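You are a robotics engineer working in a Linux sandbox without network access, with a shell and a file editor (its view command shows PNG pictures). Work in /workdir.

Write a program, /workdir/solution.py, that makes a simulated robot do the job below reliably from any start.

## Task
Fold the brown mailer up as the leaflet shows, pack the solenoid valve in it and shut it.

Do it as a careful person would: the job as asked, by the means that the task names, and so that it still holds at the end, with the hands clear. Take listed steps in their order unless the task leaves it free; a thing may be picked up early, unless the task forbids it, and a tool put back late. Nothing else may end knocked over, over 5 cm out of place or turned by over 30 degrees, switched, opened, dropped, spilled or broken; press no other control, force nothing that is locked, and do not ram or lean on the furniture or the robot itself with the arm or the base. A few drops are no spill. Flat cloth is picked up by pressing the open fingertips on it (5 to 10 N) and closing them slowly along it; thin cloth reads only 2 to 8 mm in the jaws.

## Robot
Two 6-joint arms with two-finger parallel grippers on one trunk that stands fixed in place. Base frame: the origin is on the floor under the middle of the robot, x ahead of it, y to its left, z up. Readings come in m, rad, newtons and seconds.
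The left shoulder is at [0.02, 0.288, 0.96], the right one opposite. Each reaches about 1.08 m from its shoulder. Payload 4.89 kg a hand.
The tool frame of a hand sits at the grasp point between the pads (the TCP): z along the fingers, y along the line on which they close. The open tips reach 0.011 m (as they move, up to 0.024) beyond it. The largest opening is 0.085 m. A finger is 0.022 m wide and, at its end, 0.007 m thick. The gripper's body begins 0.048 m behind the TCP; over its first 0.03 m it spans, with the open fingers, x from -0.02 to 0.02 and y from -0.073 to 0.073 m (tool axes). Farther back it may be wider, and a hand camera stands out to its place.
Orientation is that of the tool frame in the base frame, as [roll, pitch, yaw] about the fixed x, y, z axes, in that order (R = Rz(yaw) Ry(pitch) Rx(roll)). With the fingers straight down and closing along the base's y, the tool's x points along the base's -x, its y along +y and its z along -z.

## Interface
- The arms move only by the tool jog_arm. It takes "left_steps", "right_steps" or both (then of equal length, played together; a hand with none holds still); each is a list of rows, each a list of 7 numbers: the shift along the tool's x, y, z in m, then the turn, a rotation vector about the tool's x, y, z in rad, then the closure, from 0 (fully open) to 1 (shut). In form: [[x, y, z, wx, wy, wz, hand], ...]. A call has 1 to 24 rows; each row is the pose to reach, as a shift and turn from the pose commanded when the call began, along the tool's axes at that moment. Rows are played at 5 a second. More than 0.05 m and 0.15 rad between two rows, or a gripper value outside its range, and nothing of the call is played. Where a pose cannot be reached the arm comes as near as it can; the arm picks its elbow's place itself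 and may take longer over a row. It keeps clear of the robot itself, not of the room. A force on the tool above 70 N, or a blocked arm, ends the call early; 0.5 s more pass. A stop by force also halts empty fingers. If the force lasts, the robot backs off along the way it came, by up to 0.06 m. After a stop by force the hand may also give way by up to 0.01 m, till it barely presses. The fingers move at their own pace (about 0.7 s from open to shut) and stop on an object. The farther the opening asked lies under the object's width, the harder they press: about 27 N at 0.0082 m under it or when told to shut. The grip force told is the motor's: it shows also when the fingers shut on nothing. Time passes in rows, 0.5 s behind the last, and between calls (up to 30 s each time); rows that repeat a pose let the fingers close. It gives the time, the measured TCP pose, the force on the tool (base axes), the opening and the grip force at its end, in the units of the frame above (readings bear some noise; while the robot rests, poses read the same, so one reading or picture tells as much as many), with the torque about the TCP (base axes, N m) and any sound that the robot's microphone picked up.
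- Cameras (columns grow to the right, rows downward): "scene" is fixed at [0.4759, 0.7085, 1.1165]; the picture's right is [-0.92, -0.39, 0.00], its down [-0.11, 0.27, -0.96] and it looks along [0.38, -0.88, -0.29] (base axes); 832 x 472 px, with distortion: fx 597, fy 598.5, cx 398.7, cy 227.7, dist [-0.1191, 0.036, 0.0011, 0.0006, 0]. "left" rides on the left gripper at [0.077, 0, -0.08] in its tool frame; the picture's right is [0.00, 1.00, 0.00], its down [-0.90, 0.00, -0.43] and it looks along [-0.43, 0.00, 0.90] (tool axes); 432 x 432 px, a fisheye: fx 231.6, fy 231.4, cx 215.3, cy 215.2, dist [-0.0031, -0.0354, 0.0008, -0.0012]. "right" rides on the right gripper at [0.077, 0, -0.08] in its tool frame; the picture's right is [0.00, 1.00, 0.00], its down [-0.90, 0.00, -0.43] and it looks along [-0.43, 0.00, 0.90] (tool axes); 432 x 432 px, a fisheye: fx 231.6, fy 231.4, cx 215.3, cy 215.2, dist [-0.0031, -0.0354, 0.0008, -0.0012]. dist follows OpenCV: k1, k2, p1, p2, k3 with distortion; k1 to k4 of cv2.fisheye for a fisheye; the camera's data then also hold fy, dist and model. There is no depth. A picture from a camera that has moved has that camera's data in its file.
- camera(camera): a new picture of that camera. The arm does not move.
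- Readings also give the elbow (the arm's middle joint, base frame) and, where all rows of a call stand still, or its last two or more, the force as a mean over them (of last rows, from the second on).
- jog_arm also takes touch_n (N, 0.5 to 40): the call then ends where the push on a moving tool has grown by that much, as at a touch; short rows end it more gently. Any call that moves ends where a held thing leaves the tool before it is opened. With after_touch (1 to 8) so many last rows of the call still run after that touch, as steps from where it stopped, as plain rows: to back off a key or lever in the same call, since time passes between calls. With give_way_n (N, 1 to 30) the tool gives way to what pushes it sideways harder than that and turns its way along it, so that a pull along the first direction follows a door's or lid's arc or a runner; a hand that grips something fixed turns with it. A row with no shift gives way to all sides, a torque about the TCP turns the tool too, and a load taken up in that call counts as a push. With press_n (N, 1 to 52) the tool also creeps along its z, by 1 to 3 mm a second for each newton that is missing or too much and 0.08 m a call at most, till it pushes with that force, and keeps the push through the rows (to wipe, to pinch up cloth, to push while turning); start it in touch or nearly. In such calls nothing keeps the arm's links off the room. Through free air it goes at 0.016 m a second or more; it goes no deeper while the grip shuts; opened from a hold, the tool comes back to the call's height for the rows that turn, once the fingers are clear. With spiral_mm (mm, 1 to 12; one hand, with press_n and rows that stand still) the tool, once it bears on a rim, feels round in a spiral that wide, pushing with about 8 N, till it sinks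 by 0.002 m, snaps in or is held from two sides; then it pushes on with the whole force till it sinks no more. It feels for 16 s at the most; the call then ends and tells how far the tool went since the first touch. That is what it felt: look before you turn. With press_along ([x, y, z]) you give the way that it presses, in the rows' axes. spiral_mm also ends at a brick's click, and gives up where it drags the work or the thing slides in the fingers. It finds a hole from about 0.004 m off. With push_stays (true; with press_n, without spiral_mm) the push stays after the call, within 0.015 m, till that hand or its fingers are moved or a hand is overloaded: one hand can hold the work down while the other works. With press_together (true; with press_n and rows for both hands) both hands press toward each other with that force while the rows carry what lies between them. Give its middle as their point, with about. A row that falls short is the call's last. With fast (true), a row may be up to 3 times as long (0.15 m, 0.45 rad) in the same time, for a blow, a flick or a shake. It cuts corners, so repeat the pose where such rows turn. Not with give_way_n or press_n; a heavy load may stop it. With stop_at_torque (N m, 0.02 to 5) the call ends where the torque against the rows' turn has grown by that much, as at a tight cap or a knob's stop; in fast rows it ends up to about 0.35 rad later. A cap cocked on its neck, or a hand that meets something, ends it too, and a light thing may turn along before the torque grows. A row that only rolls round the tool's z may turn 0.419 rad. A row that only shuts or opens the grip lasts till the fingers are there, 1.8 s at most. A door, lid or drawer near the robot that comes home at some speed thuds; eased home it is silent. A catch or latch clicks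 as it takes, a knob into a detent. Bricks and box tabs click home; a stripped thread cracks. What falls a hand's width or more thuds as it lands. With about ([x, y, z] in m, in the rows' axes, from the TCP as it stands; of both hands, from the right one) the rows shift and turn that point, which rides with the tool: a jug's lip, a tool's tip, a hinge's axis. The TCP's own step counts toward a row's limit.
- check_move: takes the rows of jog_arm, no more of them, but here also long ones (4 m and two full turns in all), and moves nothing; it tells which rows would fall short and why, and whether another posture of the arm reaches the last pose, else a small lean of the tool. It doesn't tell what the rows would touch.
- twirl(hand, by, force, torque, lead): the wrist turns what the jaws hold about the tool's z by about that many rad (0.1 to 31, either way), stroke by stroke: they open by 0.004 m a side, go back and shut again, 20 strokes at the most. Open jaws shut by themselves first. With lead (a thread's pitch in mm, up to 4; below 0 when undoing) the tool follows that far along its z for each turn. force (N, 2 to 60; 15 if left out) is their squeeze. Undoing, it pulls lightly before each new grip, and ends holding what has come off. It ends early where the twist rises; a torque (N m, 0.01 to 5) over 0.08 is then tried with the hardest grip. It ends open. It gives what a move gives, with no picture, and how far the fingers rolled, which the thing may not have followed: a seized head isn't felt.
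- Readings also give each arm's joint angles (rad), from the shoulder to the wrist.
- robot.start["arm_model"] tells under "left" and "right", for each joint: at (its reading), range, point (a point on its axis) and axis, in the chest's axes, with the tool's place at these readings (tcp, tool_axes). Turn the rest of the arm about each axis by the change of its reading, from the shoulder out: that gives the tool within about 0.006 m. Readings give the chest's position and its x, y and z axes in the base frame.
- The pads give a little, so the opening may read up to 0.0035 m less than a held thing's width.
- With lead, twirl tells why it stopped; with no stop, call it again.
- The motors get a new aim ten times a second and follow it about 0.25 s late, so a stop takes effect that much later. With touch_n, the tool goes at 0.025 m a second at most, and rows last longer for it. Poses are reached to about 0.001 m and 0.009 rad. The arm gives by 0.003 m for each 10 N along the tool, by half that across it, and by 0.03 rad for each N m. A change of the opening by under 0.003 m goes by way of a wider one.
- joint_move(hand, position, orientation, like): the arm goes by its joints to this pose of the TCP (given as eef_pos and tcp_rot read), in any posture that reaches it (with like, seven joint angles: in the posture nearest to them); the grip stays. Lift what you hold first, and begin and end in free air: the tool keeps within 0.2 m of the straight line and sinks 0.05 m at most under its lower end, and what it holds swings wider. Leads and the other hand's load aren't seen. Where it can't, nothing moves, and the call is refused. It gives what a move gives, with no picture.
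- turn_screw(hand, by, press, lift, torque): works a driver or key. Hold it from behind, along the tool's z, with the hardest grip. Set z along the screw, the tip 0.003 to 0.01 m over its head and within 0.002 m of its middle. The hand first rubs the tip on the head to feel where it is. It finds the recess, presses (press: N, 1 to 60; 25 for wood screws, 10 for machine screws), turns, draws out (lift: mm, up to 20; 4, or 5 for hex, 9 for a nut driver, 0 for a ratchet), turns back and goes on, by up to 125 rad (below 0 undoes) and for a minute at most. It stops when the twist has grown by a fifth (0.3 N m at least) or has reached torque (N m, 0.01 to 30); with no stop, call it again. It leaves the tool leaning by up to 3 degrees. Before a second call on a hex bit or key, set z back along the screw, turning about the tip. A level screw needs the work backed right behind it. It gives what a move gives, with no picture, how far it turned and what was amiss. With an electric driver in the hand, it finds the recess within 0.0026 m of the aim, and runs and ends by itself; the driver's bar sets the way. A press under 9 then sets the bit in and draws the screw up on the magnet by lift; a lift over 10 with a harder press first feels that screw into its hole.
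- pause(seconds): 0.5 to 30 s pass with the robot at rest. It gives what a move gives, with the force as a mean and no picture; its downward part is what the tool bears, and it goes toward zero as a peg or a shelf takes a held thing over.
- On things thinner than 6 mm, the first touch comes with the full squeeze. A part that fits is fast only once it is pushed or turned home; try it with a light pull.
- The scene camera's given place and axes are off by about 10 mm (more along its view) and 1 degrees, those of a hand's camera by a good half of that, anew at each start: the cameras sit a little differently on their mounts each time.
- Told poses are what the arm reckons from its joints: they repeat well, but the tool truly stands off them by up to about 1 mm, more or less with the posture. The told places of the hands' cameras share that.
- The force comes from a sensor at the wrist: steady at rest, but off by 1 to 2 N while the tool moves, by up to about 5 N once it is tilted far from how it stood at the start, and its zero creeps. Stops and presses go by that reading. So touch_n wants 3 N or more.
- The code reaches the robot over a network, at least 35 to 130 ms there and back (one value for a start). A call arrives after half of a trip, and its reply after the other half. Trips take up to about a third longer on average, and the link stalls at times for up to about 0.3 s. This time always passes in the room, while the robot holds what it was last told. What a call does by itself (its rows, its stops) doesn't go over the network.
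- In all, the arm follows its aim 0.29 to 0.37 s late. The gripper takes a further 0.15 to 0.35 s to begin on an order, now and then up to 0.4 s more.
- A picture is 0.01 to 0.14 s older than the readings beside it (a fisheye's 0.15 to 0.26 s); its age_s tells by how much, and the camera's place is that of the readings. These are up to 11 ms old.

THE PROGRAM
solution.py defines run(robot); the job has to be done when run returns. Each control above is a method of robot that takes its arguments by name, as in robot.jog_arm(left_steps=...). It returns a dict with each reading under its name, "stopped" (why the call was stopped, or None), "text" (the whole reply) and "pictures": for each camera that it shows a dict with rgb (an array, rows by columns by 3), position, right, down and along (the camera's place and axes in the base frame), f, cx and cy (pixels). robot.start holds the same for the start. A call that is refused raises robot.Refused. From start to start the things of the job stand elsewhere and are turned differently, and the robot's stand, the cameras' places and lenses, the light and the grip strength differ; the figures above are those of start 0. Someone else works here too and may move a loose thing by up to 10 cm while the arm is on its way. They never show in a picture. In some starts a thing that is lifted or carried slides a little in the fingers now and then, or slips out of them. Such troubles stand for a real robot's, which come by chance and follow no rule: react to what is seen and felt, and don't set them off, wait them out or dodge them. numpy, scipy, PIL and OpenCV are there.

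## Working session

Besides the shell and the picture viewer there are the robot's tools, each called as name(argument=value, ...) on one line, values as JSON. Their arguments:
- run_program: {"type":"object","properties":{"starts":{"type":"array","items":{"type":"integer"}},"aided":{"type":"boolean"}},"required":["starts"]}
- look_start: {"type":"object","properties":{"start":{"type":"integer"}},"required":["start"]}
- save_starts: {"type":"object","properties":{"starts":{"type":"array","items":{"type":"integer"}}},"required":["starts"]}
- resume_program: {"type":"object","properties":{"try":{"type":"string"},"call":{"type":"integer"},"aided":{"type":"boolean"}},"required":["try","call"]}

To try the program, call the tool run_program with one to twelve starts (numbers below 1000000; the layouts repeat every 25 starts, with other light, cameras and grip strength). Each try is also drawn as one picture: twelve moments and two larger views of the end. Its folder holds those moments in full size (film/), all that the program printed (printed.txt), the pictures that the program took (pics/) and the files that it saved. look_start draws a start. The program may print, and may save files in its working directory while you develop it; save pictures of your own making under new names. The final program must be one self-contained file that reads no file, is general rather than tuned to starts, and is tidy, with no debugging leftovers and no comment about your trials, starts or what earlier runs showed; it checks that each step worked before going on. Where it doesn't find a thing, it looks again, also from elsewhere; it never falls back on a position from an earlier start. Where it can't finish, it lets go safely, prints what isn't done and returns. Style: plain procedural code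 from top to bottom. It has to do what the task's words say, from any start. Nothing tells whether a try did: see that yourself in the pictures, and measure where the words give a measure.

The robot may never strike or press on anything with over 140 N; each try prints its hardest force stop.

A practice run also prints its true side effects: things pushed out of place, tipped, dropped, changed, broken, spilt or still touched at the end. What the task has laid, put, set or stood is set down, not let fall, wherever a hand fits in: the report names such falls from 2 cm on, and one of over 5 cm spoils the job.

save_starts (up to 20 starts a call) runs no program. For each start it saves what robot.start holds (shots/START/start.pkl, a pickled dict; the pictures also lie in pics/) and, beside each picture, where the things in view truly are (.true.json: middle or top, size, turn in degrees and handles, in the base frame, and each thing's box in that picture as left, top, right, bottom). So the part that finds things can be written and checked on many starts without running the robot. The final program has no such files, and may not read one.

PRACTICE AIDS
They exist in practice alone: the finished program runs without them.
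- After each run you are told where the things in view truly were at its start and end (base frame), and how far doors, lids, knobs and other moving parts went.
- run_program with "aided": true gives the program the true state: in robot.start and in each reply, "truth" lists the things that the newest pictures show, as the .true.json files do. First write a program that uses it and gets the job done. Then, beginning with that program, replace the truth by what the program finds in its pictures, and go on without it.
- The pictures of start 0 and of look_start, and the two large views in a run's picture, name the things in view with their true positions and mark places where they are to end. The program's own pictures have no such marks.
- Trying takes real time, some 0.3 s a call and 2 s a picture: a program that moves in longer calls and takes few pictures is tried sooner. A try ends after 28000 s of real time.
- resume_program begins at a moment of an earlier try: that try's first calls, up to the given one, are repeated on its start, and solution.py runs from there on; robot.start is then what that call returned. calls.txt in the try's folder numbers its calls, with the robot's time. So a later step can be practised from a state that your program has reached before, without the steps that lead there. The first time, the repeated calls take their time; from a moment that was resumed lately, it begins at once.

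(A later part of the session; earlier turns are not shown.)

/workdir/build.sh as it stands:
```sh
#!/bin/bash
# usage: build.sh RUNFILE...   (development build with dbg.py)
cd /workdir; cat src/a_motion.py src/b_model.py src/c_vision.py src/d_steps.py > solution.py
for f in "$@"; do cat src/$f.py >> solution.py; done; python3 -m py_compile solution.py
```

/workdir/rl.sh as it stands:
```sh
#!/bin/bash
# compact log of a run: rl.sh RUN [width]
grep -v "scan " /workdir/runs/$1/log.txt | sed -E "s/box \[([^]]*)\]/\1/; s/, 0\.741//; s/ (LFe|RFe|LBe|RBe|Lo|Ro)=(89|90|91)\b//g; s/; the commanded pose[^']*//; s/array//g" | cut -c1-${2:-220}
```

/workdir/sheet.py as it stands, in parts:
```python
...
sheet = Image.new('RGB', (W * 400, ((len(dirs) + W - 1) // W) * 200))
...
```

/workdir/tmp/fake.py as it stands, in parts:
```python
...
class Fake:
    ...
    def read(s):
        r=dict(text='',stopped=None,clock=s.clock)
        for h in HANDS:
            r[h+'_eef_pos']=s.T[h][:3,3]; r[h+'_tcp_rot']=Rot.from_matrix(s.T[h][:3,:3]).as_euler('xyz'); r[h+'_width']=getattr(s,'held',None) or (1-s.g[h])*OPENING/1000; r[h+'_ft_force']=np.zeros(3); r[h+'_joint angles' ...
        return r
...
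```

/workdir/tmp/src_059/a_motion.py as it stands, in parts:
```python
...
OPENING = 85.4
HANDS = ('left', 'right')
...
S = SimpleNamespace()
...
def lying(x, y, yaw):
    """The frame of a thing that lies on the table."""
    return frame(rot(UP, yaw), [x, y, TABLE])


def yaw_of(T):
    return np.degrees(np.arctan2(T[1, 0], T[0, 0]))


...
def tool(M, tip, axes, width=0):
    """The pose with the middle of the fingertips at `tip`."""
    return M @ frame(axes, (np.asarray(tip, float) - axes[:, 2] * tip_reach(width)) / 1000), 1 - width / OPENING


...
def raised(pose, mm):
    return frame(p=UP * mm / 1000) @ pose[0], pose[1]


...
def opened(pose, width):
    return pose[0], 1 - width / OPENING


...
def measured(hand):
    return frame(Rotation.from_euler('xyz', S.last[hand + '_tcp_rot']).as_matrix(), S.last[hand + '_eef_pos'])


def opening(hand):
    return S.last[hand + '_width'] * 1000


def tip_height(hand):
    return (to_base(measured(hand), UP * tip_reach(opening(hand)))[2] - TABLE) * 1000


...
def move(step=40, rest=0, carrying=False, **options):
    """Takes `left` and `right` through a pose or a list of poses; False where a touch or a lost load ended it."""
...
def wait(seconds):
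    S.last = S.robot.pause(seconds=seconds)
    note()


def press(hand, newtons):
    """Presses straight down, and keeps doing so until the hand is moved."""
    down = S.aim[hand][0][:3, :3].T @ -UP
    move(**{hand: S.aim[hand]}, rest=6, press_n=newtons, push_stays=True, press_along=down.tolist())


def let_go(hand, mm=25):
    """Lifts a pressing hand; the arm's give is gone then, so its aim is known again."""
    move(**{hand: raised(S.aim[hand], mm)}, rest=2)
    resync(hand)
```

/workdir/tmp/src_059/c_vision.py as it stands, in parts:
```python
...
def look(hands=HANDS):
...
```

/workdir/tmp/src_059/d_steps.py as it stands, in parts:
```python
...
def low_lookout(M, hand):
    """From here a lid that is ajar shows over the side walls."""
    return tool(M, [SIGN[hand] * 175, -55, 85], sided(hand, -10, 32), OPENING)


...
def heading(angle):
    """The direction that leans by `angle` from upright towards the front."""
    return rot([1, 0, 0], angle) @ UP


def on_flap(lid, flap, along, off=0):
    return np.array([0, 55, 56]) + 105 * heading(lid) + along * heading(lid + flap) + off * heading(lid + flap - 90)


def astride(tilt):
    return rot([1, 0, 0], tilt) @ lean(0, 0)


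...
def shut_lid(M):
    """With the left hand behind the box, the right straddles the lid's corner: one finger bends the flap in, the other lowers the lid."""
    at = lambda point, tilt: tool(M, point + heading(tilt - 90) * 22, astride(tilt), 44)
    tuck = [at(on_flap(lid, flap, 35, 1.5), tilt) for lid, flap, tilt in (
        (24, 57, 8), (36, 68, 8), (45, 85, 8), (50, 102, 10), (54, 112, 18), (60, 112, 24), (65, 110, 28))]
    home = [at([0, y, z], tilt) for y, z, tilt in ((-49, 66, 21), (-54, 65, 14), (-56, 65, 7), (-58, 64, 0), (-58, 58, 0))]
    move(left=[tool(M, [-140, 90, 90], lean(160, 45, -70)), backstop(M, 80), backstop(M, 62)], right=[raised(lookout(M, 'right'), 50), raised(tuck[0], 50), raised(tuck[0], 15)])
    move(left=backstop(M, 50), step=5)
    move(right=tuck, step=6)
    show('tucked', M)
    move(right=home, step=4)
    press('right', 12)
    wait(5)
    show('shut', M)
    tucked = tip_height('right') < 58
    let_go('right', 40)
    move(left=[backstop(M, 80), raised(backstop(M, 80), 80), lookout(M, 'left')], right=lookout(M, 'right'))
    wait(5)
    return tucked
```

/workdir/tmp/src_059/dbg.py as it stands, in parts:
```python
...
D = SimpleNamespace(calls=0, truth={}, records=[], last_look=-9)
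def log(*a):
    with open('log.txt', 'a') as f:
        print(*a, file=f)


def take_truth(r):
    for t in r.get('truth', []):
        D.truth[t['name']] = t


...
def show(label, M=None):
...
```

resume_program(try="060_start220", call=211, aided=true)

```text
start 220: the program ran to its end; ended at 474 s after 18 calls; force stops 0; side effects: none; picture: runs/062_start220/film.png
truly, at the start (base frame, m): brown mailer middle [0.707, 0.059, 0.741], turned -68.0 degrees; solenoid valve middle [0.829, -0.222, 0.753], turned -43.0 degrees; brown mailer inside top [0.711, 0.061, 0.743], turned -68.0 degrees; brown mailer left front ear middle [0.59, 0.135, 0.741], turned to -0.0 degrees (shut 90.0, open 0.0); brown mailer left inner wall middle [0.639, 0.228, 0.741], turned to 0.0 degrees (shut 90.0, open 0.0); brown mailer left wall top middle [0.65, 0.2, 0.741], turned to 0.0 degrees (shut 90.0, open 0.0); brown mailer left outer wall middle [0.662, 0.172, 0.741], turned to -0.0 degrees (shut 90.0, open 0.0); brown mailer right front ear middle [0.676, -0.076, 0.741], turned to -0.0 degrees (shut 90.0, open 0.0); brown mailer front wall middle [0.632, 0.029, 0.741], turned to 0.0 degrees (shut 90.0, open 0.0); brown mailer left back ear middle [0.739, 0.195, 0.741], turned to 0.0 degrees (shut 90.0, open 0.0); brown mailer right inner wall middle [0.776, -0.11, 0.741], turned to 0.0 degrees (shut 90.0, open 0.0); brown mailer right wall top middle [0.764, -0.081, 0.741], turned to 0.0 degrees (shut 90.0, open 0.0); brown mailer right outer wall middle [0.753, -0.053, 0.741], turned to -0.0 degrees (shut 90.0, open 0.0); brown mailer back wall middle [0.783, 0.09, 0.741], turned to -0.0 degrees (shut 90.0, open 0.0); brown mailer left lid wing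 middle [0.82, 0.215, 0.741], turned to 0.0 degrees (shut 90.0, open 0.0); brown mailer lid middle [0.857, 0.12, 0.741], turned to -0.0 degrees (shut 90.0, open 0.0)
truly, at the end (base frame, m): brown mailer right wall top middle [0.661, -0.089, 0.797], turned to 88.4 degrees (shut 90.0, open 0.0); brown mailer left wall top middle [0.652, 0.091, 0.797], turned to 90.4 degrees (shut 90.0, open 0.0); brown mailer right front ear middle [0.629, -0.091, 0.769], turned to 89.5 degrees (shut 90.0, open 0.0); brown mailer left outer wall middle [0.652, 0.094, 0.769], turned to 89.5 degrees (shut 90.0, open 0.0); brown mailer right outer wall middle [0.661, -0.093, 0.769], turned to 89.5 degrees (shut 90.0, open 0.0); brown mailer right lid wing middle [0.661, -0.08, 0.774], turned to 94.2 degrees (shut 90.0, open 0.0); brown mailer left lid wing middle [0.653, 0.081, 0.774], turned to 95.0 degrees (shut 90.0, open 0.0); brown mailer right inner wall middle [0.661, -0.085, 0.77], turned to 90.8 degrees (shut 90.0, open 0.0); brown mailer left inner wall middle [0.653, 0.087, 0.769], turned to 88.9 degrees (shut 90.0, open 0.0); brown mailer lid middle [0.657, 0.001, 0.794], turned to 91.1 degrees (shut 90.0, open 0.0); brown mailer front wall middle [0.601, -0.002, 0.769], turned to 87.1 degrees (shut 90.0, open 0.0); brown mailer tuck flap middle [0.605, -0.002, 0.768], turned to 88.4 degrees (shut 90.0, open 0.0)
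truly, parts that move: brown mailer left front ear turns from 90 (shut) to 0 (open) degrees: -0 at the start, -0 to 89.4 on the way, 89.4 at the end; brown mailer left inner wall turns from 90 (shut) to 0 (open) degrees: 0 at the start, 0 to 88.9 on the way, 88.9 at the end; brown mailer left wall top turns from 90 (shut) to 0 (open) degrees: 0 at the start, 0 to 90.4 on the way, 90.4 at the end; brown mailer left outer wall turns from 90 (shut) to 0 (open) degrees: -0 at the start, -0 to 89.5 on the way, 89.5 at the end; brown mailer right front ear turns from 90 (shut) to 0 (open) degrees: -0 at the start, -0 to 89.5 on the way, 89.5 at the end; brown mailer front wall turns from 90 (shut) to 0 (open) degrees: 0 at the start, 0 to 89.1 on the way, 87.1 at the end; brown mailer left back ear turns from 90 (shut) to 0 (open) degrees: 0 at the start, 0 to 0 on the way, 0 at the end; brown mailer right inner wall turns from 90 (shut) to 0 (open) degrees: 0 at the start, 0 to 90.8 on the way, 90.8 at the end
```

```bash
cd /workdir && ./rl.sh 062_start220 260
```

```text
[3 449s] start: 0.654, 0.001 y-88 F=84 B=91 lid=91 tuck=88 Lt=90 Li=89 Rt=88 Ri=91 Lw=95 Rw=94
[5 454s] backed: 0.653, 0.001 y-88 F=84 B=91 lid=91 tuck=88 Lt=90 Li=89 Rt=88 Ri=91 Lw=95 Rw=94 | l -0,64,43.2 F2,0,0 w0 | r -0,-75,46.3 F-0,-1,1 w0
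[6 455s] push -60: 0.653, 0.001 y-88 F=84 B=91 lid=91 tuck=88 Lt=90 Li=89 Rt=88 Ri=91 Lw=95 Rw=94 | l -0,64,43.1 F2,0,0 w0 | r -0,-68,46.1 F-1,-1,1 w0
[7 457s] push -57: 0.653, 0.001 y-88 F=84 B=91 lid=91 tuck=88 Lt=90 Li=89 Rt=88 Ri=91 Lw=95 Rw=94 | l -0,64,42.9 F2,-0,-0 w0 | r -0,-66,46.2 F-1,-1,0 w0
[8 458s] push -55: 0.653, 0.001 y-88 F=84 B=91 lid=91 tuck=88 Lt=90 Li=89 Rt=88 Ri=91 Lw=95 Rw=94 | l -0,64,43.2 F2,1,-0 w0 | r -1,-64,46.2 F-1,-3,0 w0
[9 460s] push -53: 0.653, 0.001 y-88 F=85 B=91 lid=91 tuck=88 Lt=90 Li=89 Rt=88 Ri=91 Lw=95 Rw=94 | l -0,65,43.1 F2,2,-0 w0 | r -1,-63,46.3 F-0,-4,1 w0
[10 462s] push -51: 0.654, 0.001 y-88 F=87 B=91 lid=91 tuck=88 Lt=90 Li=89 Rt=88 Ri=91 Lw=95 Rw=94 | l -0,65,43.1 F2,2,-0 w0 | r -1,-61,46.3 F-1,-5,1 w0
[11 463s] push -49: 0.655, 0.001 y-87 F=87 B=91 lid=91 tuck=88 Lt=90 Li=89 Rt=88 Ri=91 Lw=95 Rw=94 | l -0,65,43.0 F2,4,-1 w0 | r 0,-60,46.3 F-0,-7,1 w0
[12 465s] push -47: 0.656, 0.001 y-87 F=87 B=91 lid=91 tuck=88 Lt=90 Li=89 Rt=88 Ri=91 Lw=95 Rw=94 | l -0,66,43.2 F2,6,-1 w0 | r -0,-59,46.2 F-1,-9,1 w0
[13 466s] push -45: 0.657, 0.001 y-87 F=87 B=91 lid=91 tuck=88 Lt=90 Li=89 Rt=88 Ri=91 Lw=95 Rw=94 | l -0,67,43.2 F2,9,-2 w0 | r -1,-58,46.3 F-0,-11,2 w0
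[15 471s] free: 0.657, 0.001 y-87 F=87 B=91 lid=91 tuck=88 Lt=90 Li=89 Rt=88 Ri=91 Lw=95 Rw=94 | l -1,94,42.7 F2,-1,-0 w0 | r -1,-89,46.4 F-0,-0,0 w0
[18 473s] end: 0.657, 0.001 y-87 F=87 B=91 lid=91 tuck=88 Lt=90 Li=89 Rt=88 Ri=91 Lw=95 Rw=94
```

```bash
cd /workdir && cat > src/r.py <<'EOF'


def run(robot):
    S.robot, S.clicks, S.carrying, S.fold = robot, 0, False, {}
    wait(0.5)
    S.aim = {hand: (measured(hand), 1 if opening(hand) < 1 else 1 - opening(hand) / OPENING) for hand in HANDS}
    S.aim['right'] = opened(S.aim['right'], 44)
    S.mounts = {h: np.zeros(6) for h in HANDS}
    S.edge = 0.57
    look()
    t = D.truth
    a, b = (np.array(t[f'brown mailer {s} outer wall']['pivot']) for s in HANDS)
    T = lying(*((a + b) / 2)[:2], np.degrees(np.arctan2(*(b - a)[1::-1])))
    M = np.eye(4)
    at = lambda point, tilt: tool(M, point + heading(tilt - 90) * 22, astride(tilt), 44)
    M = measured('right') @ np.linalg.inv(raised(at(on_flap(24, 57, 35, 1.5), 8), 15)[0])
    log('estimated', M[:3, 3].round(4), yaw_of(M), 'true', T[:3, 3].round(4), yaw_of(T))
    M = S.mailer = lying(M[0, 3], M[1, 3], yaw_of(M))
    tuck = [at(on_flap(lid, flap, 35, 1.5), tilt) for lid, flap, tilt in (
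        (24, 57, 8), (36, 68, 8), (45, 85, 8), (50, 102, 10), (54, 112, 18), (60, 112, 24), (65, 110, 28))]
    home = [at([0, y, z], tilt) for y, z, tilt in ((-49, 66, 21), (-54, 65, 14), (-56, 65, 7), (-58, 64, 0), (-58, 58, 0))]
    show('start', M)
    move(right=tuck, step=6)
    show('tucked', M)
    for p in home:
        move(right=p, step=4)
        show('home', M)
    press('right', 12)
    wait(5)
    show('shut', M)
    let_go('right', 40)
    show('free', M)
EOF
./build.sh e_run r dbg
```

```text
(no output)
```

resume_program(try="060_start220", call=203, aided=true)

```text
start 220: the program ran to its end; ended at 442 s after 12 calls; force stops 0; side effects: none; picture: runs/063_start220/film.png
truly, at the start (base frame, m): brown mailer middle [0.707, 0.059, 0.741], turned -68.0 degrees; solenoid valve middle [0.829, -0.222, 0.753], turned -43.0 degrees; brown mailer inside top [0.711, 0.061, 0.743], turned -68.0 degrees; brown mailer left front ear middle [0.59, 0.135, 0.741], turned to -0.0 degrees (shut 90.0, open 0.0); brown mailer left inner wall middle [0.639, 0.228, 0.741], turned to 0.0 degrees (shut 90.0, open 0.0); brown mailer left wall top middle [0.65, 0.2, 0.741], turned to 0.0 degrees (shut 90.0, open 0.0); brown mailer left outer wall middle [0.662, 0.172, 0.741], turned to -0.0 degrees (shut 90.0, open 0.0); brown mailer right front ear middle [0.676, -0.076, 0.741], turned to -0.0 degrees (shut 90.0, open 0.0); brown mailer front wall middle [0.632, 0.029, 0.741], turned to 0.0 degrees (shut 90.0, open 0.0); brown mailer left back ear middle [0.739, 0.195, 0.741], turned to 0.0 degrees (shut 90.0, open 0.0); brown mailer right inner wall middle [0.776, -0.11, 0.741], turned to 0.0 degrees (shut 90.0, open 0.0);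 brown mailer right wall top middle [0.764, -0.081, 0.741], turned to 0.0 degrees (shut 90.0, open 0.0); brown mailer right outer wall middle [0.753, -0.053, 0.741], turned to -0.0 degrees (shut 90.0, open 0.0); brown mailer back wall middle [0.783, 0.09, 0.741], turned to -0.0 degrees (shut 90.0, open 0.0); brown mailer left lid wing middle [0.82, 0.215, 0.741], turned to 0.0 degrees (shut 90.0, open 0.0); brown mailer lid middle [0.857, 0.12, 0.741], turned to -0.0 degrees (shut 90.0, open 0.0)
truly, at the end (base frame, m): brown mailer middle [0.653, 0.0, 0.741], turned -88.0 degrees; brown mailer back wall middle [0.706, 0.002, 0.769], turned to 91.4 degrees (shut 90.0, open 0.0); brown mailer lid middle [0.653, 0.0, 0.794], turned to 91.1 degrees (shut 90.0, open 0.0); brown mailer front wall middle [0.599, -0.001, 0.769], turned to 88.8 degrees (shut 90.0, open 0.0); brown mailer tuck flap middle [0.602, -0.001, 0.768], turned to 88.4 degrees (shut 90.0, open 0.0); brown mailer left lid wing middle [0.651, 0.081, 0.774], turned to 95.0 degrees (shut 90.0, open 0.0); brown mailer left wall top middle [0.65, 0.091, 0.797], turned to 90.4 degrees (shut 90.0, open 0.0); brown mailer left inner wall middle [0.651, 0.087, 0.769], turned to 88.8 degrees (shut 90.0, open 0.0); brown mailer right wall top middle [0.656, -0.09, 0.797], turned to 88.4 degrees (shut 90.0, open 0.0); brown mailer left outer wall middle [0.65, 0.094, 0.769], turned to 89.5 degrees (shut 90.0, open 0.0); brown mailer right lid wing middle [0.656, -0.08, 0.774], turned to 94.2 degrees (shut 90.0, open 0.0); brown mailer right inner wall middle [0.656, -0.086, 0.77], turned to 90.8 degrees (shut 90.0, open 0.0); brown mailer right outer wall middle [0.656, -0.093, 0.769], turned to 89.5 degrees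 (shut 90.0, open 0.0); leaflet middle [1.151, 0.161, 0.873], turned -92.0 degrees
truly, parts that move: brown mailer left front ear turns from 90 (shut) to 0 (open) degrees: -0 at the start, -0 to -0 on the way, -0 at the end; brown mailer left inner wall turns from 90 (shut) to 0 (open) degrees: 0 at the start, 0 to 88.8 on the way, 88.8 at the end; brown mailer left wall top turns from 90 (shut) to 0 (open) degrees: 0 at the start, 0 to 90.4 on the way, 90.4 at the end; brown mailer left outer wall turns from 90 (shut) to 0 (open) degrees: -0 at the start, -0 to 89.5 on the way, 89.5 at the end; brown mailer right front ear turns from 90 (shut) to 0 (open) degrees: -0 at the start, -0 to -0 on the way, -0 at the end; brown mailer front wall turns from 90 (shut) to 0 (open) degrees: 0 at the start, 0 to 89 on the way, 88.8 at the end; brown mailer left back ear turns from 90 (shut) to 0 (open) degrees: 0 at the start, 0 to 0 on the way, 0 at the end; brown mailer right inner wall turns from 90 (shut) to 0 (open) degrees: 0 at the start, 0 to 90.8 on the way, 90.8 at the end
```

```bash
cd /workdir && ./rl.sh 063_start220 260
```

```text
estimated [0.6601 0.0008 0.7378] -88.92304980430377 true [6.585e-01 5.000e-04 7.400e-01] -88.468392207989
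[3 420s] start: 0.658, 0.001 y-89 F=89 B=91 lid=24 tuck=53 Lt=90 Li=89 Rt=88 Ri=91 Lw=95 Rw=94 | l -1,64,42.3 F2,0,-0 w0
[4 426s] tucked: 0.66, 0.001 y-88 F=89 B=91 lid=62 tuck=110 Lt=90 Li=89 Rt=88 Ri=91 Lw=95 Rw=94 | l -1,65,42.6 F2,2,-0 w0 | r 0,-26,77.0 F-1,-3,3 w44
[5 427s] home: 0.659, 0.001 y-88 F=89 B=91 lid=65 tuck=105 Lt=90 Li=89 Rt=88 Ri=91 Lw=95 Rw=94 | l -1,64,42.4 F2,0,-0 w0 | r 0,-29,75.5 F0,-3,3 w45
[6 429s] home: 0.658, 0.001 y-88 F=89 B=91 lid=71 tuck=102 Lt=90 Li=89 Rt=88 Ri=91 Lw=95 Rw=94 | l -1,64,42.4 F2,-1,-0 w0 | r 1,-33,72.3 F-0,0,1 w59
[7 430s] home: 0.657, 0.001 y-88 F=89 B=91 lid=75 tuck=100 Lt=90 Li=89 Rt=88 Ri=91 Lw=95 Rw=94 | l -1,64,42.4 F2,-1,-0 w0 | r 0,-33,69.1 F0,-0,3 w44
[8 432s] home: 0.656, 0.001 y-88 F=89 B=91 lid=81 tuck=97 Lt=90 Li=89 Rt=88 Ri=91 Lw=95 Rw=94 | l -1,64,42.4 F2,-1,-0 w0 | r 1,-35,65.4 F1,1,3 w44
[9 433s] home: 0.656, 0.001 y-88 F=89 B=91 lid=88 tuck=92 Lt=90 Li=89 Rt=88 Ri=91 Lw=95 Rw=94 | l -1,64,42.4 F2,-1,-0 w0 | r 0,-36,58.7 F1,-1,3 w44
[11 440s] shut: 0.656, 0.001 y-88 F=89 B=91 lid=91 tuck=88 Lt=90 Li=89 Rt=88 Ri=91 Lw=95 Rw=94 VALVE [-0.0, -2.0, 16.0] t0 | l -1,64,42.5 F2,-1,-0 w0 | r 0,-35,54.6 F1,-1,12 w44
[12 442s] free: 0.653, 0.0 y-88 F=89 B=91 lid=91 tuck=88 Lt=90 Li=89 Rt=88 Ri=91 Lw=95 Rw=94 | l -1,64,42.3 F2,-1,-0 w0 | r 1,-36,89.7 F0,-0,0 w44
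```

```bash
cd /workdir && cat > src/r.py <<'EOF'


def run(robot):
    S.robot, S.clicks, S.carrying, S.fold = robot, 0, False, {}
    S.last = robot.start
    take_truth(robot.start)
    M = lying(0.6601, 0.0008, -88.92)
    show('start', M)
    log(robot.start['text'][-600:])
    wait(0.5)
    S.mounts = {h: np.zeros(6) for h in HANDS}
    look()
    show('seen', M)
EOF
./build.sh e_run r dbg
```

```text
(no output)
```

resume_program(try="060_start220", call=204, aided=true)

```text
start 220: the program ran to its end; ended at 426 s after 3 calls; force stops 0; side effects: mailer back is still touched; mailer lid is still touched; mailer flap is still touched; picture: runs/064_start220/film.png
truly, at the start (base frame, m): brown mailer middle [0.707, 0.059, 0.741], turned -68.0 degrees; solenoid valve middle [0.829, -0.222, 0.753], turned -43.0 degrees; brown mailer inside top [0.711, 0.061, 0.743], turned -68.0 degrees; brown mailer left front ear middle [0.59, 0.135, 0.741], turned to -0.0 degrees (shut 90.0, open 0.0); brown mailer left inner wall middle [0.639, 0.228, 0.741], turned to 0.0 degrees (shut 90.0, open 0.0); brown mailer left wall top middle [0.65, 0.2, 0.741], turned to 0.0 degrees (shut 90.0, open 0.0); brown mailer left outer wall middle [0.662, 0.172, 0.741], turned to -0.0 degrees (shut 90.0, open 0.0); brown mailer right front ear middle [0.676, -0.076, 0.741], turned to -0.0 degrees (shut 90.0, open 0.0); brown mailer front wall middle [0.632, 0.029, 0.741], turned to 0.0 degrees (shut 90.0, open 0.0); brown mailer left back ear middle [0.739, 0.195, 0.741], turned to 0.0 degrees (shut 90.0, open 0.0); brown mailer right inner wall middle [0.776, -0.11, 0.741], turned to 0.0 degrees (shut 90.0, open 0.0); brown mailer right wall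 top middle [0.764, -0.081, 0.741], turned to 0.0 degrees (shut 90.0, open 0.0); brown mailer right outer wall middle [0.753, -0.053, 0.741], turned to -0.0 degrees (shut 90.0, open 0.0); brown mailer back wall middle [0.783, 0.09, 0.741], turned to -0.0 degrees (shut 90.0, open 0.0); brown mailer left lid wing middle [0.82, 0.215, 0.741], turned to 0.0 degrees (shut 90.0, open 0.0); brown mailer lid middle [0.857, 0.12, 0.741], turned to -0.0 degrees (shut 90.0, open 0.0)
truly, at the end (base frame, m): brown mailer middle [0.66, 0.001, 0.741], turned -89.0 degrees; solenoid valve middle [0.661, 0.001, 0.756], turned -89.0 degrees; brown mailer tuck flap middle [0.616, 0.0, 0.818], turned to 110.2 degrees (shut 90.0, open 0.0); brown mailer back wall middle [0.713, 0.002, 0.769], turned to 91.4 degrees (shut 90.0, open 0.0); brown mailer lid middle [0.665, 0.001, 0.819], turned to 62.9 degrees (shut 90.0, open 0.0); brown mailer front wall middle [0.605, 0.0, 0.769], turned to 89.0 degrees (shut 90.0, open 0.0); brown mailer right lid wing middle [0.658, -0.08, 0.802], turned to 94.2 degrees (shut 90.0, open 0.0); brown mailer left lid wing middle [0.654, 0.081, 0.802], turned to 95.0 degrees (shut 90.0, open 0.0); brown mailer left wall top middle [0.657, 0.091, 0.797], turned to 90.4 degrees (shut 90.0, open 0.0); brown mailer right wall top middle [0.662, -0.089, 0.797], turned to 88.5 degrees (shut 90.0, open 0.0); brown mailer left inner wall middle [0.657, 0.087, 0.769], turned to 88.8 degrees (shut 90.0, open 0.0); brown mailer left outer wall middle [0.657, 0.095, 0.769], turned to 89.5 degrees (shut 90.0, open 0.0); brown mailer right front ear middle [0.631, -0.09, 0.768], turned to 89.5 degrees (shut 90.0, open 0.0); brown mailer right inner wall middle [0.662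, -0.085, 0.77], turned to 90.8 degrees (shut 90.0, open 0.0); brown mailer right outer wall middle [0.662, -0.092, 0.769], turned to 89.5 degrees (shut 90.0, open 0.0); leaflet middle [1.151, 0.161, 0.873], turned -92.0 degrees
truly, parts that move: brown mailer left front ear turns from 90 (shut) to 0 (open) degrees: -0 at the start, -0 to -0 on the way, -0 at the end; brown mailer left inner wall turns from 90 (shut) to 0 (open) degrees: 0 at the start, 0 to 88.8 on the way, 88.8 at the end; brown mailer left wall top turns from 90 (shut) to 0 (open) degrees: 0 at the start, 0 to 90.4 on the way, 90.4 at the end; brown mailer left outer wall turns from 90 (shut) to 0 (open) degrees: -0 at the start, -0 to 89.5 on the way, 89.5 at the end; brown mailer right front ear turns from 90 (shut) to 0 (open) degrees: -0 at the start, -0 to 89.5 on the way, 89.5 at the end; brown mailer front wall turns from 90 (shut) to 0 (open) degrees: 0 at the start, 0 to 89 on the way, 89 at the end; brown mailer left back ear turns from 90 (shut) to 0 (open) degrees: 0 at the start, 0 to 0 on the way, 0 at the end; brown mailer right inner wall turns from 90 (shut) to 0 (open) degrees: 0 at the start, 0 to 90.8 on the way, 90.8 at the end
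```

resume_program(try="060_start220", call=205, aided=true)

```text
start 220: the program ran to its end; ended at 428 s after 3 calls; force stops 0; side effects: mailer lid is still touched; picture: runs/065_start220/film.png
truly, at the start (base frame, m): brown mailer middle [0.707, 0.059, 0.741], turned -68.0 degrees; solenoid valve middle [0.829, -0.222, 0.753], turned -43.0 degrees; brown mailer inside top [0.711, 0.061, 0.743], turned -68.0 degrees; brown mailer left front ear middle [0.59, 0.135, 0.741], turned to -0.0 degrees (shut 90.0, open 0.0); brown mailer left inner wall middle [0.639, 0.228, 0.741], turned to 0.0 degrees (shut 90.0, open 0.0); brown mailer left wall top middle [0.65, 0.2, 0.741], turned to 0.0 degrees (shut 90.0, open 0.0); brown mailer left outer wall middle [0.662, 0.172, 0.741], turned to -0.0 degrees (shut 90.0, open 0.0); brown mailer right front ear middle [0.676, -0.076, 0.741], turned to -0.0 degrees (shut 90.0, open 0.0); brown mailer front wall middle [0.632, 0.029, 0.741], turned to 0.0 degrees (shut 90.0, open 0.0); brown mailer left back ear middle [0.739, 0.195, 0.741], turned to 0.0 degrees (shut 90.0, open 0.0); brown mailer right inner wall middle [0.776, -0.11, 0.741], turned to 0.0 degrees (shut 90.0, open 0.0); brown mailer right wall top middle [0.764, -0.081, 0.741], turned to 0.0 degrees (shut 90.0, open 0.0); brown mailer right outer wall middle [0.753, -0.053, 0.741], turned to -0.0 degrees (shut 90.0, open 0.0); brown mailer back wall middle [0.783, 0.09, 0.741], turned to -0.0 degrees (shut 90.0, open 0.0); brown mailer left lid wing middle [0.82, 0.215, 0.741], turned to 0.0 degrees (shut 90.0, open 0.0); brown mailer lid middle [0.857, 0.12, 0.741], turned to -0.0 degrees (shut 90.0, open 0.0)
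truly, at the end (base frame, m): brown mailer lid middle [0.654, 0.001, 0.796], turned to 89.6 degrees (shut 90.0, open 0.0); brown mailer back wall middle [0.707, 0.003, 0.769], turned to 91.4 degrees (shut 90.0, open 0.0); brown mailer tuck flap middle [0.602, -0.001, 0.771], turned to 89.9 degrees (shut 90.0, open 0.0); brown mailer front wall middle [0.599, -0.001, 0.769], turned to 88.9 degrees (shut 90.0, open 0.0); brown mailer left back ear middle [0.68, 0.092, 0.767], turned to 89.5 degrees (shut 90.0, open 0.0); brown mailer right lid wing middle [0.656, -0.08, 0.776], turned to 94.2 degrees (shut 90.0, open 0.0); brown mailer left lid wing middle [0.651, 0.081, 0.776], turned to 95.0 degrees (shut 90.0, open 0.0); brown mailer right wall top middle [0.657, -0.089, 0.797], turned to 88.5 degrees (shut 90.0, open 0.0); brown mailer left wall top middle [0.65, 0.091, 0.797], turned to 90.4 degrees (shut 90.0, open 0.0); brown mailer right inner wall middle [0.657, -0.086, 0.77], turned to 90.8 degrees (shut 90.0, open 0.0); brown mailer left inner wall middle [0.651, 0.087, 0.769], turned to 88.8 degrees (shut 90.0, open 0.0); brown mailer right outer wall middle [0.657, -0.093, 0.769], turned to 89.5 degrees (shut 90.0, open 0.0); brown mailer left outer wall middle [0.65, 0.094, 0.769], turned to 89.5 degrees (shut 90.0, open 0.0); leaflet middle [1.151, 0.161, 0.873], turned -92.0 degrees
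truly, parts that move: brown mailer left front ear turns from 90 (shut) to 0 (open) degrees: -0 at the start, -0 to -0 on the way, -0 at the end; brown mailer left inner wall turns from 90 (shut) to 0 (open) degrees: 0 at the start, 0 to 88.8 on the way, 88.8 at the end; brown mailer left wall top turns from 90 (shut) to 0 (open) degrees: 0 at the start, 0 to 90.4 on the way, 90.4 at the end; brown mailer left outer wall turns from 90 (shut) to 0 (open) degrees: -0 at the start, -0 to 89.5 on the way, 89.5 at the end; brown mailer right front ear turns from 90 (shut) to 0 (open) degrees: -0 at the start, -0 to -0 on the way, -0 at the end; brown mailer front wall turns from 90 (shut) to 0 (open) degrees: 0 at the start, 0 to 89 on the way, 88.9 at the end; brown mailer left back ear turns from 90 (shut) to 0 (open) degrees: 0 at the start, 0 to 89.5 on the way, 89.5 at the end; brown mailer right inner wall turns from 90 (shut) to 0 (open) degrees: 0 at the start, 0 to 90.8 on the way, 90.8 at the end
```

```bash
cd /workdir && for r in 064 065; do grep -E "start:|seen:" runs/${r}_start220/log.txt | cut -c1-260; done
```

```text
[0 424s] start: box [0.66, 0.001, 0.741] y-89 F=89 B=91 lid=63 tuck=110 Lo=90 Lt=90 Li=89 Ro=90 Rt=88 Ri=91 Lw=95 Rw=94 | l -1,65,42.6 F2,2,-0 w0 | r 1,-26,75.0 F-2,-3,3 w45
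[3 426s] seen: box [0.66, 0.001, 0.741] y-89 F=89 B=91 lid=63 tuck=110 RFe=90 Lo=90 Lt=90 Li=89 Ro=90 Rt=88 Ri=91 Lw=95 Rw=94 | l -1,65,42.6 F2,2,-0 w0 | r 1,-26,74.9 F-2,-2,3 w45
[0 427s] start: box [0.654, 0.001, 0.741] y-88 F=89 B=91 lid=90 tuck=90 Lo=90 Lt=90 Li=89 Ro=90 Rt=88 Ri=91 Lw=95 Rw=94 | l -1,64,42.4 F2,-1,-0 w0 | r 1,-36,56.7 F1,1,3 w44
[3 428s] seen: box [0.654, 0.001, 0.741] y-88 F=89 B=91 lid=90 tuck=90 LBe=90 Lo=90 Lt=90 Li=89 Ro=90 Rt=88 Ri=91 Lw=95 Rw=94 | l -1,64,42.4 F2,-1,-0 w0 | r 1,-36,56.6 F0,1,3 w44
```

resume_program(try="060_start220", call=207, aided=true)

```text
start 220: the program ran to its end; ended at 437 s after 3 calls; force stops 0; side effects: mailer lid is still touched; picture: runs/066_start220/film.png
truly, at the start (base frame, m): brown mailer middle [0.707, 0.059, 0.741], turned -68.0 degrees; solenoid valve middle [0.829, -0.222, 0.753], turned -43.0 degrees; brown mailer inside top [0.711, 0.061, 0.743], turned -68.0 degrees; brown mailer left front ear middle [0.59, 0.135, 0.741], turned to -0.0 degrees (shut 90.0, open 0.0); brown mailer left inner wall middle [0.639, 0.228, 0.741], turned to 0.0 degrees (shut 90.0, open 0.0); brown mailer left wall top middle [0.65, 0.2, 0.741], turned to 0.0 degrees (shut 90.0, open 0.0); brown mailer left outer wall middle [0.662, 0.172, 0.741], turned to -0.0 degrees (shut 90.0, open 0.0); brown mailer right front ear middle [0.676, -0.076, 0.741], turned to -0.0 degrees (shut 90.0, open 0.0); brown mailer front wall middle [0.632, 0.029, 0.741], turned to 0.0 degrees (shut 90.0, open 0.0); brown mailer left back ear middle [0.739, 0.195, 0.741], turned to 0.0 degrees (shut 90.0, open 0.0); brown mailer right inner wall middle [0.776, -0.11, 0.741], turned to 0.0 degrees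 (shut 90.0, open 0.0); brown mailer right wall top middle [0.764, -0.081, 0.741], turned to 0.0 degrees (shut 90.0, open 0.0); brown mailer right outer wall middle [0.753, -0.053, 0.741], turned to -0.0 degrees (shut 90.0, open 0.0); brown mailer back wall middle [0.783, 0.09, 0.741], turned to -0.0 degrees (shut 90.0, open 0.0); brown mailer left lid wing middle [0.82, 0.215, 0.741], turned to 0.0 degrees (shut 90.0, open 0.0); brown mailer lid middle [0.857, 0.12, 0.741], turned to -0.0 degrees (shut 90.0, open 0.0)
truly, at the end (base frame, m): brown mailer lid middle [0.655, 0.001, 0.794], turned to 91.2 degrees (shut 90.0, open 0.0); brown mailer back wall middle [0.708, 0.003, 0.769], turned to 91.4 degrees (shut 90.0, open 0.0); brown mailer tuck flap middle [0.603, -0.001, 0.768], turned to 88.2 degrees (shut 90.0, open 0.0); brown mailer front wall middle [0.597, -0.001, 0.769], turned to 83.9 degrees (shut 90.0, open 0.0); brown mailer left back ear middle [0.681, 0.092, 0.767], turned to 89.5 degrees (shut 90.0, open 0.0); brown mailer right lid wing middle [0.658, -0.08, 0.774], turned to 94.2 degrees (shut 90.0, open 0.0); brown mailer left lid wing middle [0.652, 0.081, 0.774], turned to 95.0 degrees (shut 90.0, open 0.0); brown mailer right wall top middle [0.658, -0.089, 0.797], turned to 88.4 degrees (shut 90.0, open 0.0); brown mailer left wall top middle [0.651, 0.091, 0.796], turned to 90.4 degrees (shut 90.0, open 0.0); brown mailer right front ear middle [0.624, -0.09, 0.77], turned to 89.5 degrees (shut 90.0, open 0.0); brown mailer left front ear middle [0.618, 0.09, 0.77], turned to 89.4 degrees (shut 90.0, open 0.0); brown mailer right inner wall middle [0.658, -0.085, 0.77], turned to 90.8 degrees (shut 90.0, open 0.0); brown mailer left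 inner wall middle [0.651, 0.087, 0.769], turned to 88.8 degrees (shut 90.0, open 0.0); brown mailer right outer wall middle [0.658, -0.093, 0.769], turned to 89.5 degrees (shut 90.0, open 0.0); brown mailer left outer wall middle [0.651, 0.094, 0.769], turned to 89.5 degrees (shut 90.0, open 0.0); leaflet middle [1.151, 0.161, 0.873], turned -92.0 degrees
truly, parts that move: brown mailer left front ear turns from 90 (shut) to 0 (open) degrees: -0 at the start, -0 to 89.4 on the way, 89.4 at the end; brown mailer left inner wall turns from 90 (shut) to 0 (open) degrees: 0 at the start, 0 to 88.8 on the way, 88.8 at the end; brown mailer left wall top turns from 90 (shut) to 0 (open) degrees: 0 at the start, 0 to 90.4 on the way, 90.4 at the end; brown mailer left outer wall turns from 90 (shut) to 0 (open) degrees: -0 at the start, -0 to 89.5 on the way, 89.5 at the end; brown mailer right front ear turns from 90 (shut) to 0 (open) degrees: -0 at the start, -0 to 89.5 on the way, 89.5 at the end; brown mailer front wall turns from 90 (shut) to 0 (open) degrees: 0 at the start, 0 to 89.1 on the way, 83.9 at the end; brown mailer left back ear turns from 90 (shut) to 0 (open) degrees: 0 at the start, 0 to 89.5 on the way, 89.5 at the end; brown mailer right inner wall turns from 90 (shut) to 0 (open) degrees: 0 at the start, 0 to 90.8 on the way, 90.8 at the end
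```

```bash
cd /workdir && for r in 066; do grep -E "start:|seen:" runs/${r}_start220/log.txt | cut -c1-260; done
```

```text
[0 436s] start: box [0.654, 0.001, 0.741] y-88 F=84 B=91 lid=91 tuck=88 Lo=90 Lt=90 Li=89 Ro=90 Rt=88 Ri=91 Lw=95 Rw=94 | l -1,64,42.5 F2,-1,-0 w0 | r 1,-35,53.0 F-0,1,12 w46
[3 437s] seen: box [0.654, 0.001, 0.741] y-88 F=84 B=91 lid=91 tuck=88 LFe=89 RFe=90 LBe=90 Lo=90 Lt=90 Li=89 Ro=90 Rt=88 Ri=91 Lw=95 Rw=94 | l -1,64,42.5 F2,-1,-0 w0 | r 1,-35,53.0 F0,1,13 w46
```

```bash
cd /workdir && python3 - <<'EOF'
s = open('src/d_steps.py').read()
old = "((-49, 66, 21), (-54, 65, 14), (-56, 65, 7), (-58, 64, 0), (-58, 58, 0))]"
assert old in s
s = s.replace(old, "((-49, 66, 21), (-54, 65, 14), (-56, 65, 7), (-58, 64, 0), (-58, 64, -8))]")
s = s.replace("tucked = tip_height('right') < 58", "tucked = tip_height('right') < 61")
open('src/d_steps.py', 'w').write(s)
EOF
cat > src/r.py <<'EOF'


def run(robot):
    S.robot, S.clicks, S.carrying, S.fold = robot, 0, False, {}
    wait(0.5)
    S.aim = {hand: (measured(hand), 1 if opening(hand) < 1 else 1 - opening(hand) / OPENING) for hand in HANDS}
    S.mounts = {h: np.zeros(6) for h in HANDS}
    M = S.mailer = lying(0.6601, 0.0008, -88.92)
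    log(shut_lid(M))
    move(**{h: low_lookout(M, h) for h in HANDS})
    look()
    show('end', M)
EOF
./build.sh e_run r dbg
```

```text
(no output)
```

resume_program(try="060_start220", call=201, aided=true)

```text
start 220: the program ran to its end; ended at 450 s after 13 calls; force stops 0; side effects: none; picture: runs/067_start220/film.png
truly, at the start (base frame, m): brown mailer middle [0.707, 0.059, 0.741], turned -68.0 degrees; solenoid valve middle [0.829, -0.222, 0.753], turned -43.0 degrees; brown mailer inside top [0.711, 0.061, 0.743], turned -68.0 degrees; brown mailer left front ear middle [0.59, 0.135, 0.741], turned to -0.0 degrees (shut 90.0, open 0.0); brown mailer left inner wall middle [0.639, 0.228, 0.741], turned to 0.0 degrees (shut 90.0, open 0.0); brown mailer left wall top middle [0.65, 0.2, 0.741], turned to 0.0 degrees (shut 90.0, open 0.0); brown mailer left outer wall middle [0.662, 0.172, 0.741], turned to -0.0 degrees (shut 90.0, open 0.0); brown mailer right front ear middle [0.676, -0.076, 0.741], turned to -0.0 degrees (shut 90.0, open 0.0); brown mailer front wall middle [0.632, 0.029, 0.741], turned to 0.0 degrees (shut 90.0, open 0.0); brown mailer left back ear middle [0.739, 0.195, 0.741], turned to 0.0 degrees (shut 90.0, open 0.0); brown mailer right inner wall middle [0.776, -0.11, 0.741], turned to 0.0 degrees (shut 90.0, open 0.0); brown mailer right wall top middle [0.764, -0.081, 0.741], turned to 0.0 degrees (shut 90.0, open 0.0); brown mailer right outer wall middle [0.753, -0.053, 0.741], turned to -0.0 degrees (shut 90.0, open 0.0); brown mailer back wall middle [0.783, 0.09, 0.741], turned to -0.0 degrees (shut 90.0, open 0.0); brown mailer left lid wing middle [0.82, 0.215, 0.741], turned to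 0.0 degrees (shut 90.0, open 0.0); brown mailer lid middle [0.857, 0.12, 0.741], turned to -0.0 degrees (shut 90.0, open 0.0)
truly, at the end (base frame, m): brown mailer right wall top middle [0.654, -0.09, 0.797], turned to 88.4 degrees (shut 90.0, open 0.0); brown mailer left wall top middle [0.649, 0.09, 0.797], turned to 90.4 degrees (shut 90.0, open 0.0); brown mailer right outer wall middle [0.654, -0.093, 0.769], turned to 89.5 degrees (shut 90.0, open 0.0); brown mailer left outer wall middle [0.649, 0.094, 0.769], turned to 89.5 degrees (shut 90.0, open 0.0); brown mailer right inner wall middle [0.654, -0.086, 0.77], turned to 90.8 degrees (shut 90.0, open 0.0); brown mailer left inner wall middle [0.649, 0.087, 0.769], turned to 88.8 degrees (shut 90.0, open 0.0); brown mailer lid middle [0.652, 0.0, 0.794], turned to 91.1 degrees (shut 90.0, open 0.0); brown mailer front wall middle [0.597, -0.001, 0.769], turned to 88.9 degrees (shut 90.0, open 0.0)
truly, parts that move: brown mailer left front ear turns from 90 (shut) to 0 (open) degrees: -0 at the start, -0 to -0 on the way, -0 at the end; brown mailer left inner wall turns from 90 (shut) to 0 (open) degrees: 0 at the start, 0 to 88.8 on the way, 88.8 at the end; brown mailer left wall top turns from 90 (shut) to 0 (open) degrees: 0 at the start, 0 to 90.4 on the way, 90.4 at the end; brown mailer left outer wall turns from 90 (shut) to 0 (open) degrees: -0 at the start, -0 to 89.5 on the way, 89.5 at the end; brown mailer right front ear turns from 90 (shut) to 0 (open) degrees: -0 at the start, -0 to -0 on the way, -0 at the end; brown mailer front wall turns from 90 (shut) to 0 (open) degrees: 0 at the start, 0 to 89 on the way, 88.9 at the end; brown mailer left back ear turns from 90 (shut) to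 0 (open) degrees: 0 at the start, 0 to 0 on the way, 0 at the end; brown mailer right inner wall turns from 90 (shut) to 0 (open) degrees: 0 at the start, 0 to 90.8 on the way, 90.8 at the end
```

```bash
cd /workdir && ./rl.sh 067_start220 260
```

```text
[4 425s] tucked: 0.659, 0.001 y-88 F=89 B=91 lid=62 tuck=109 Lt=90 Li=89 Rt=88 Ri=91 Lw=95 Rw=94 | l -0,65,43.3 F2,2,-0 w0 | r -0,-27,77.0 F-1,-3,3 w44
[7 435s] shut: 0.651, 0.0 y-88 F=89 B=91 lid=91 tuck=88 Lt=90 Li=89 Rt=88 Ri=91 Lw=95 Rw=94 VALVE [1.0, -7.0, 16.0] t0 | l -0,64,43.2 F2,-1,-0 w0 | r 0,-35,57.5 F0,3,11 w45
True
[13 450s] end: 0.651, 0.0 y-88 F=89 B=91 lid=91 tuck=88 Lt=90 Li=89 Rt=88 Ri=91 Lw=95 Rw=94 | l -174,-55,85.0 F1,-1,-1 w85 | r 174,-56,85.0 F0,-0,0 w85
```

```bash
cd /workdir && python3 final.py && python3 -m py_compile solution.py && diff solution.py tmp/final_059.py; cp solution.py tmp/final_068.py; cp -r src tmp/src_068; md5sum solution.py
```

```text
unused: set()
1131 lines
865c865
<     home = [at([0, y, z], tilt) for y, z, tilt in ((-49, 66, 21), (-54, 65, 14), (-56, 65, 7), (-58, 64, 0), (-58, 64, -8))]
---
>     home = [at([0, y, z], tilt) for y, z, tilt in ((-49, 66, 21), (-54, 65, 14), (-56, 65, 7), (-58, 64, 0), (-58, 58, 0))]
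872c872
<     tucked = tip_height('right') < 61
---
>     tucked = tip_height('right') < 58
7720e7701e783a54196716eebac88d5c  solution.py
```

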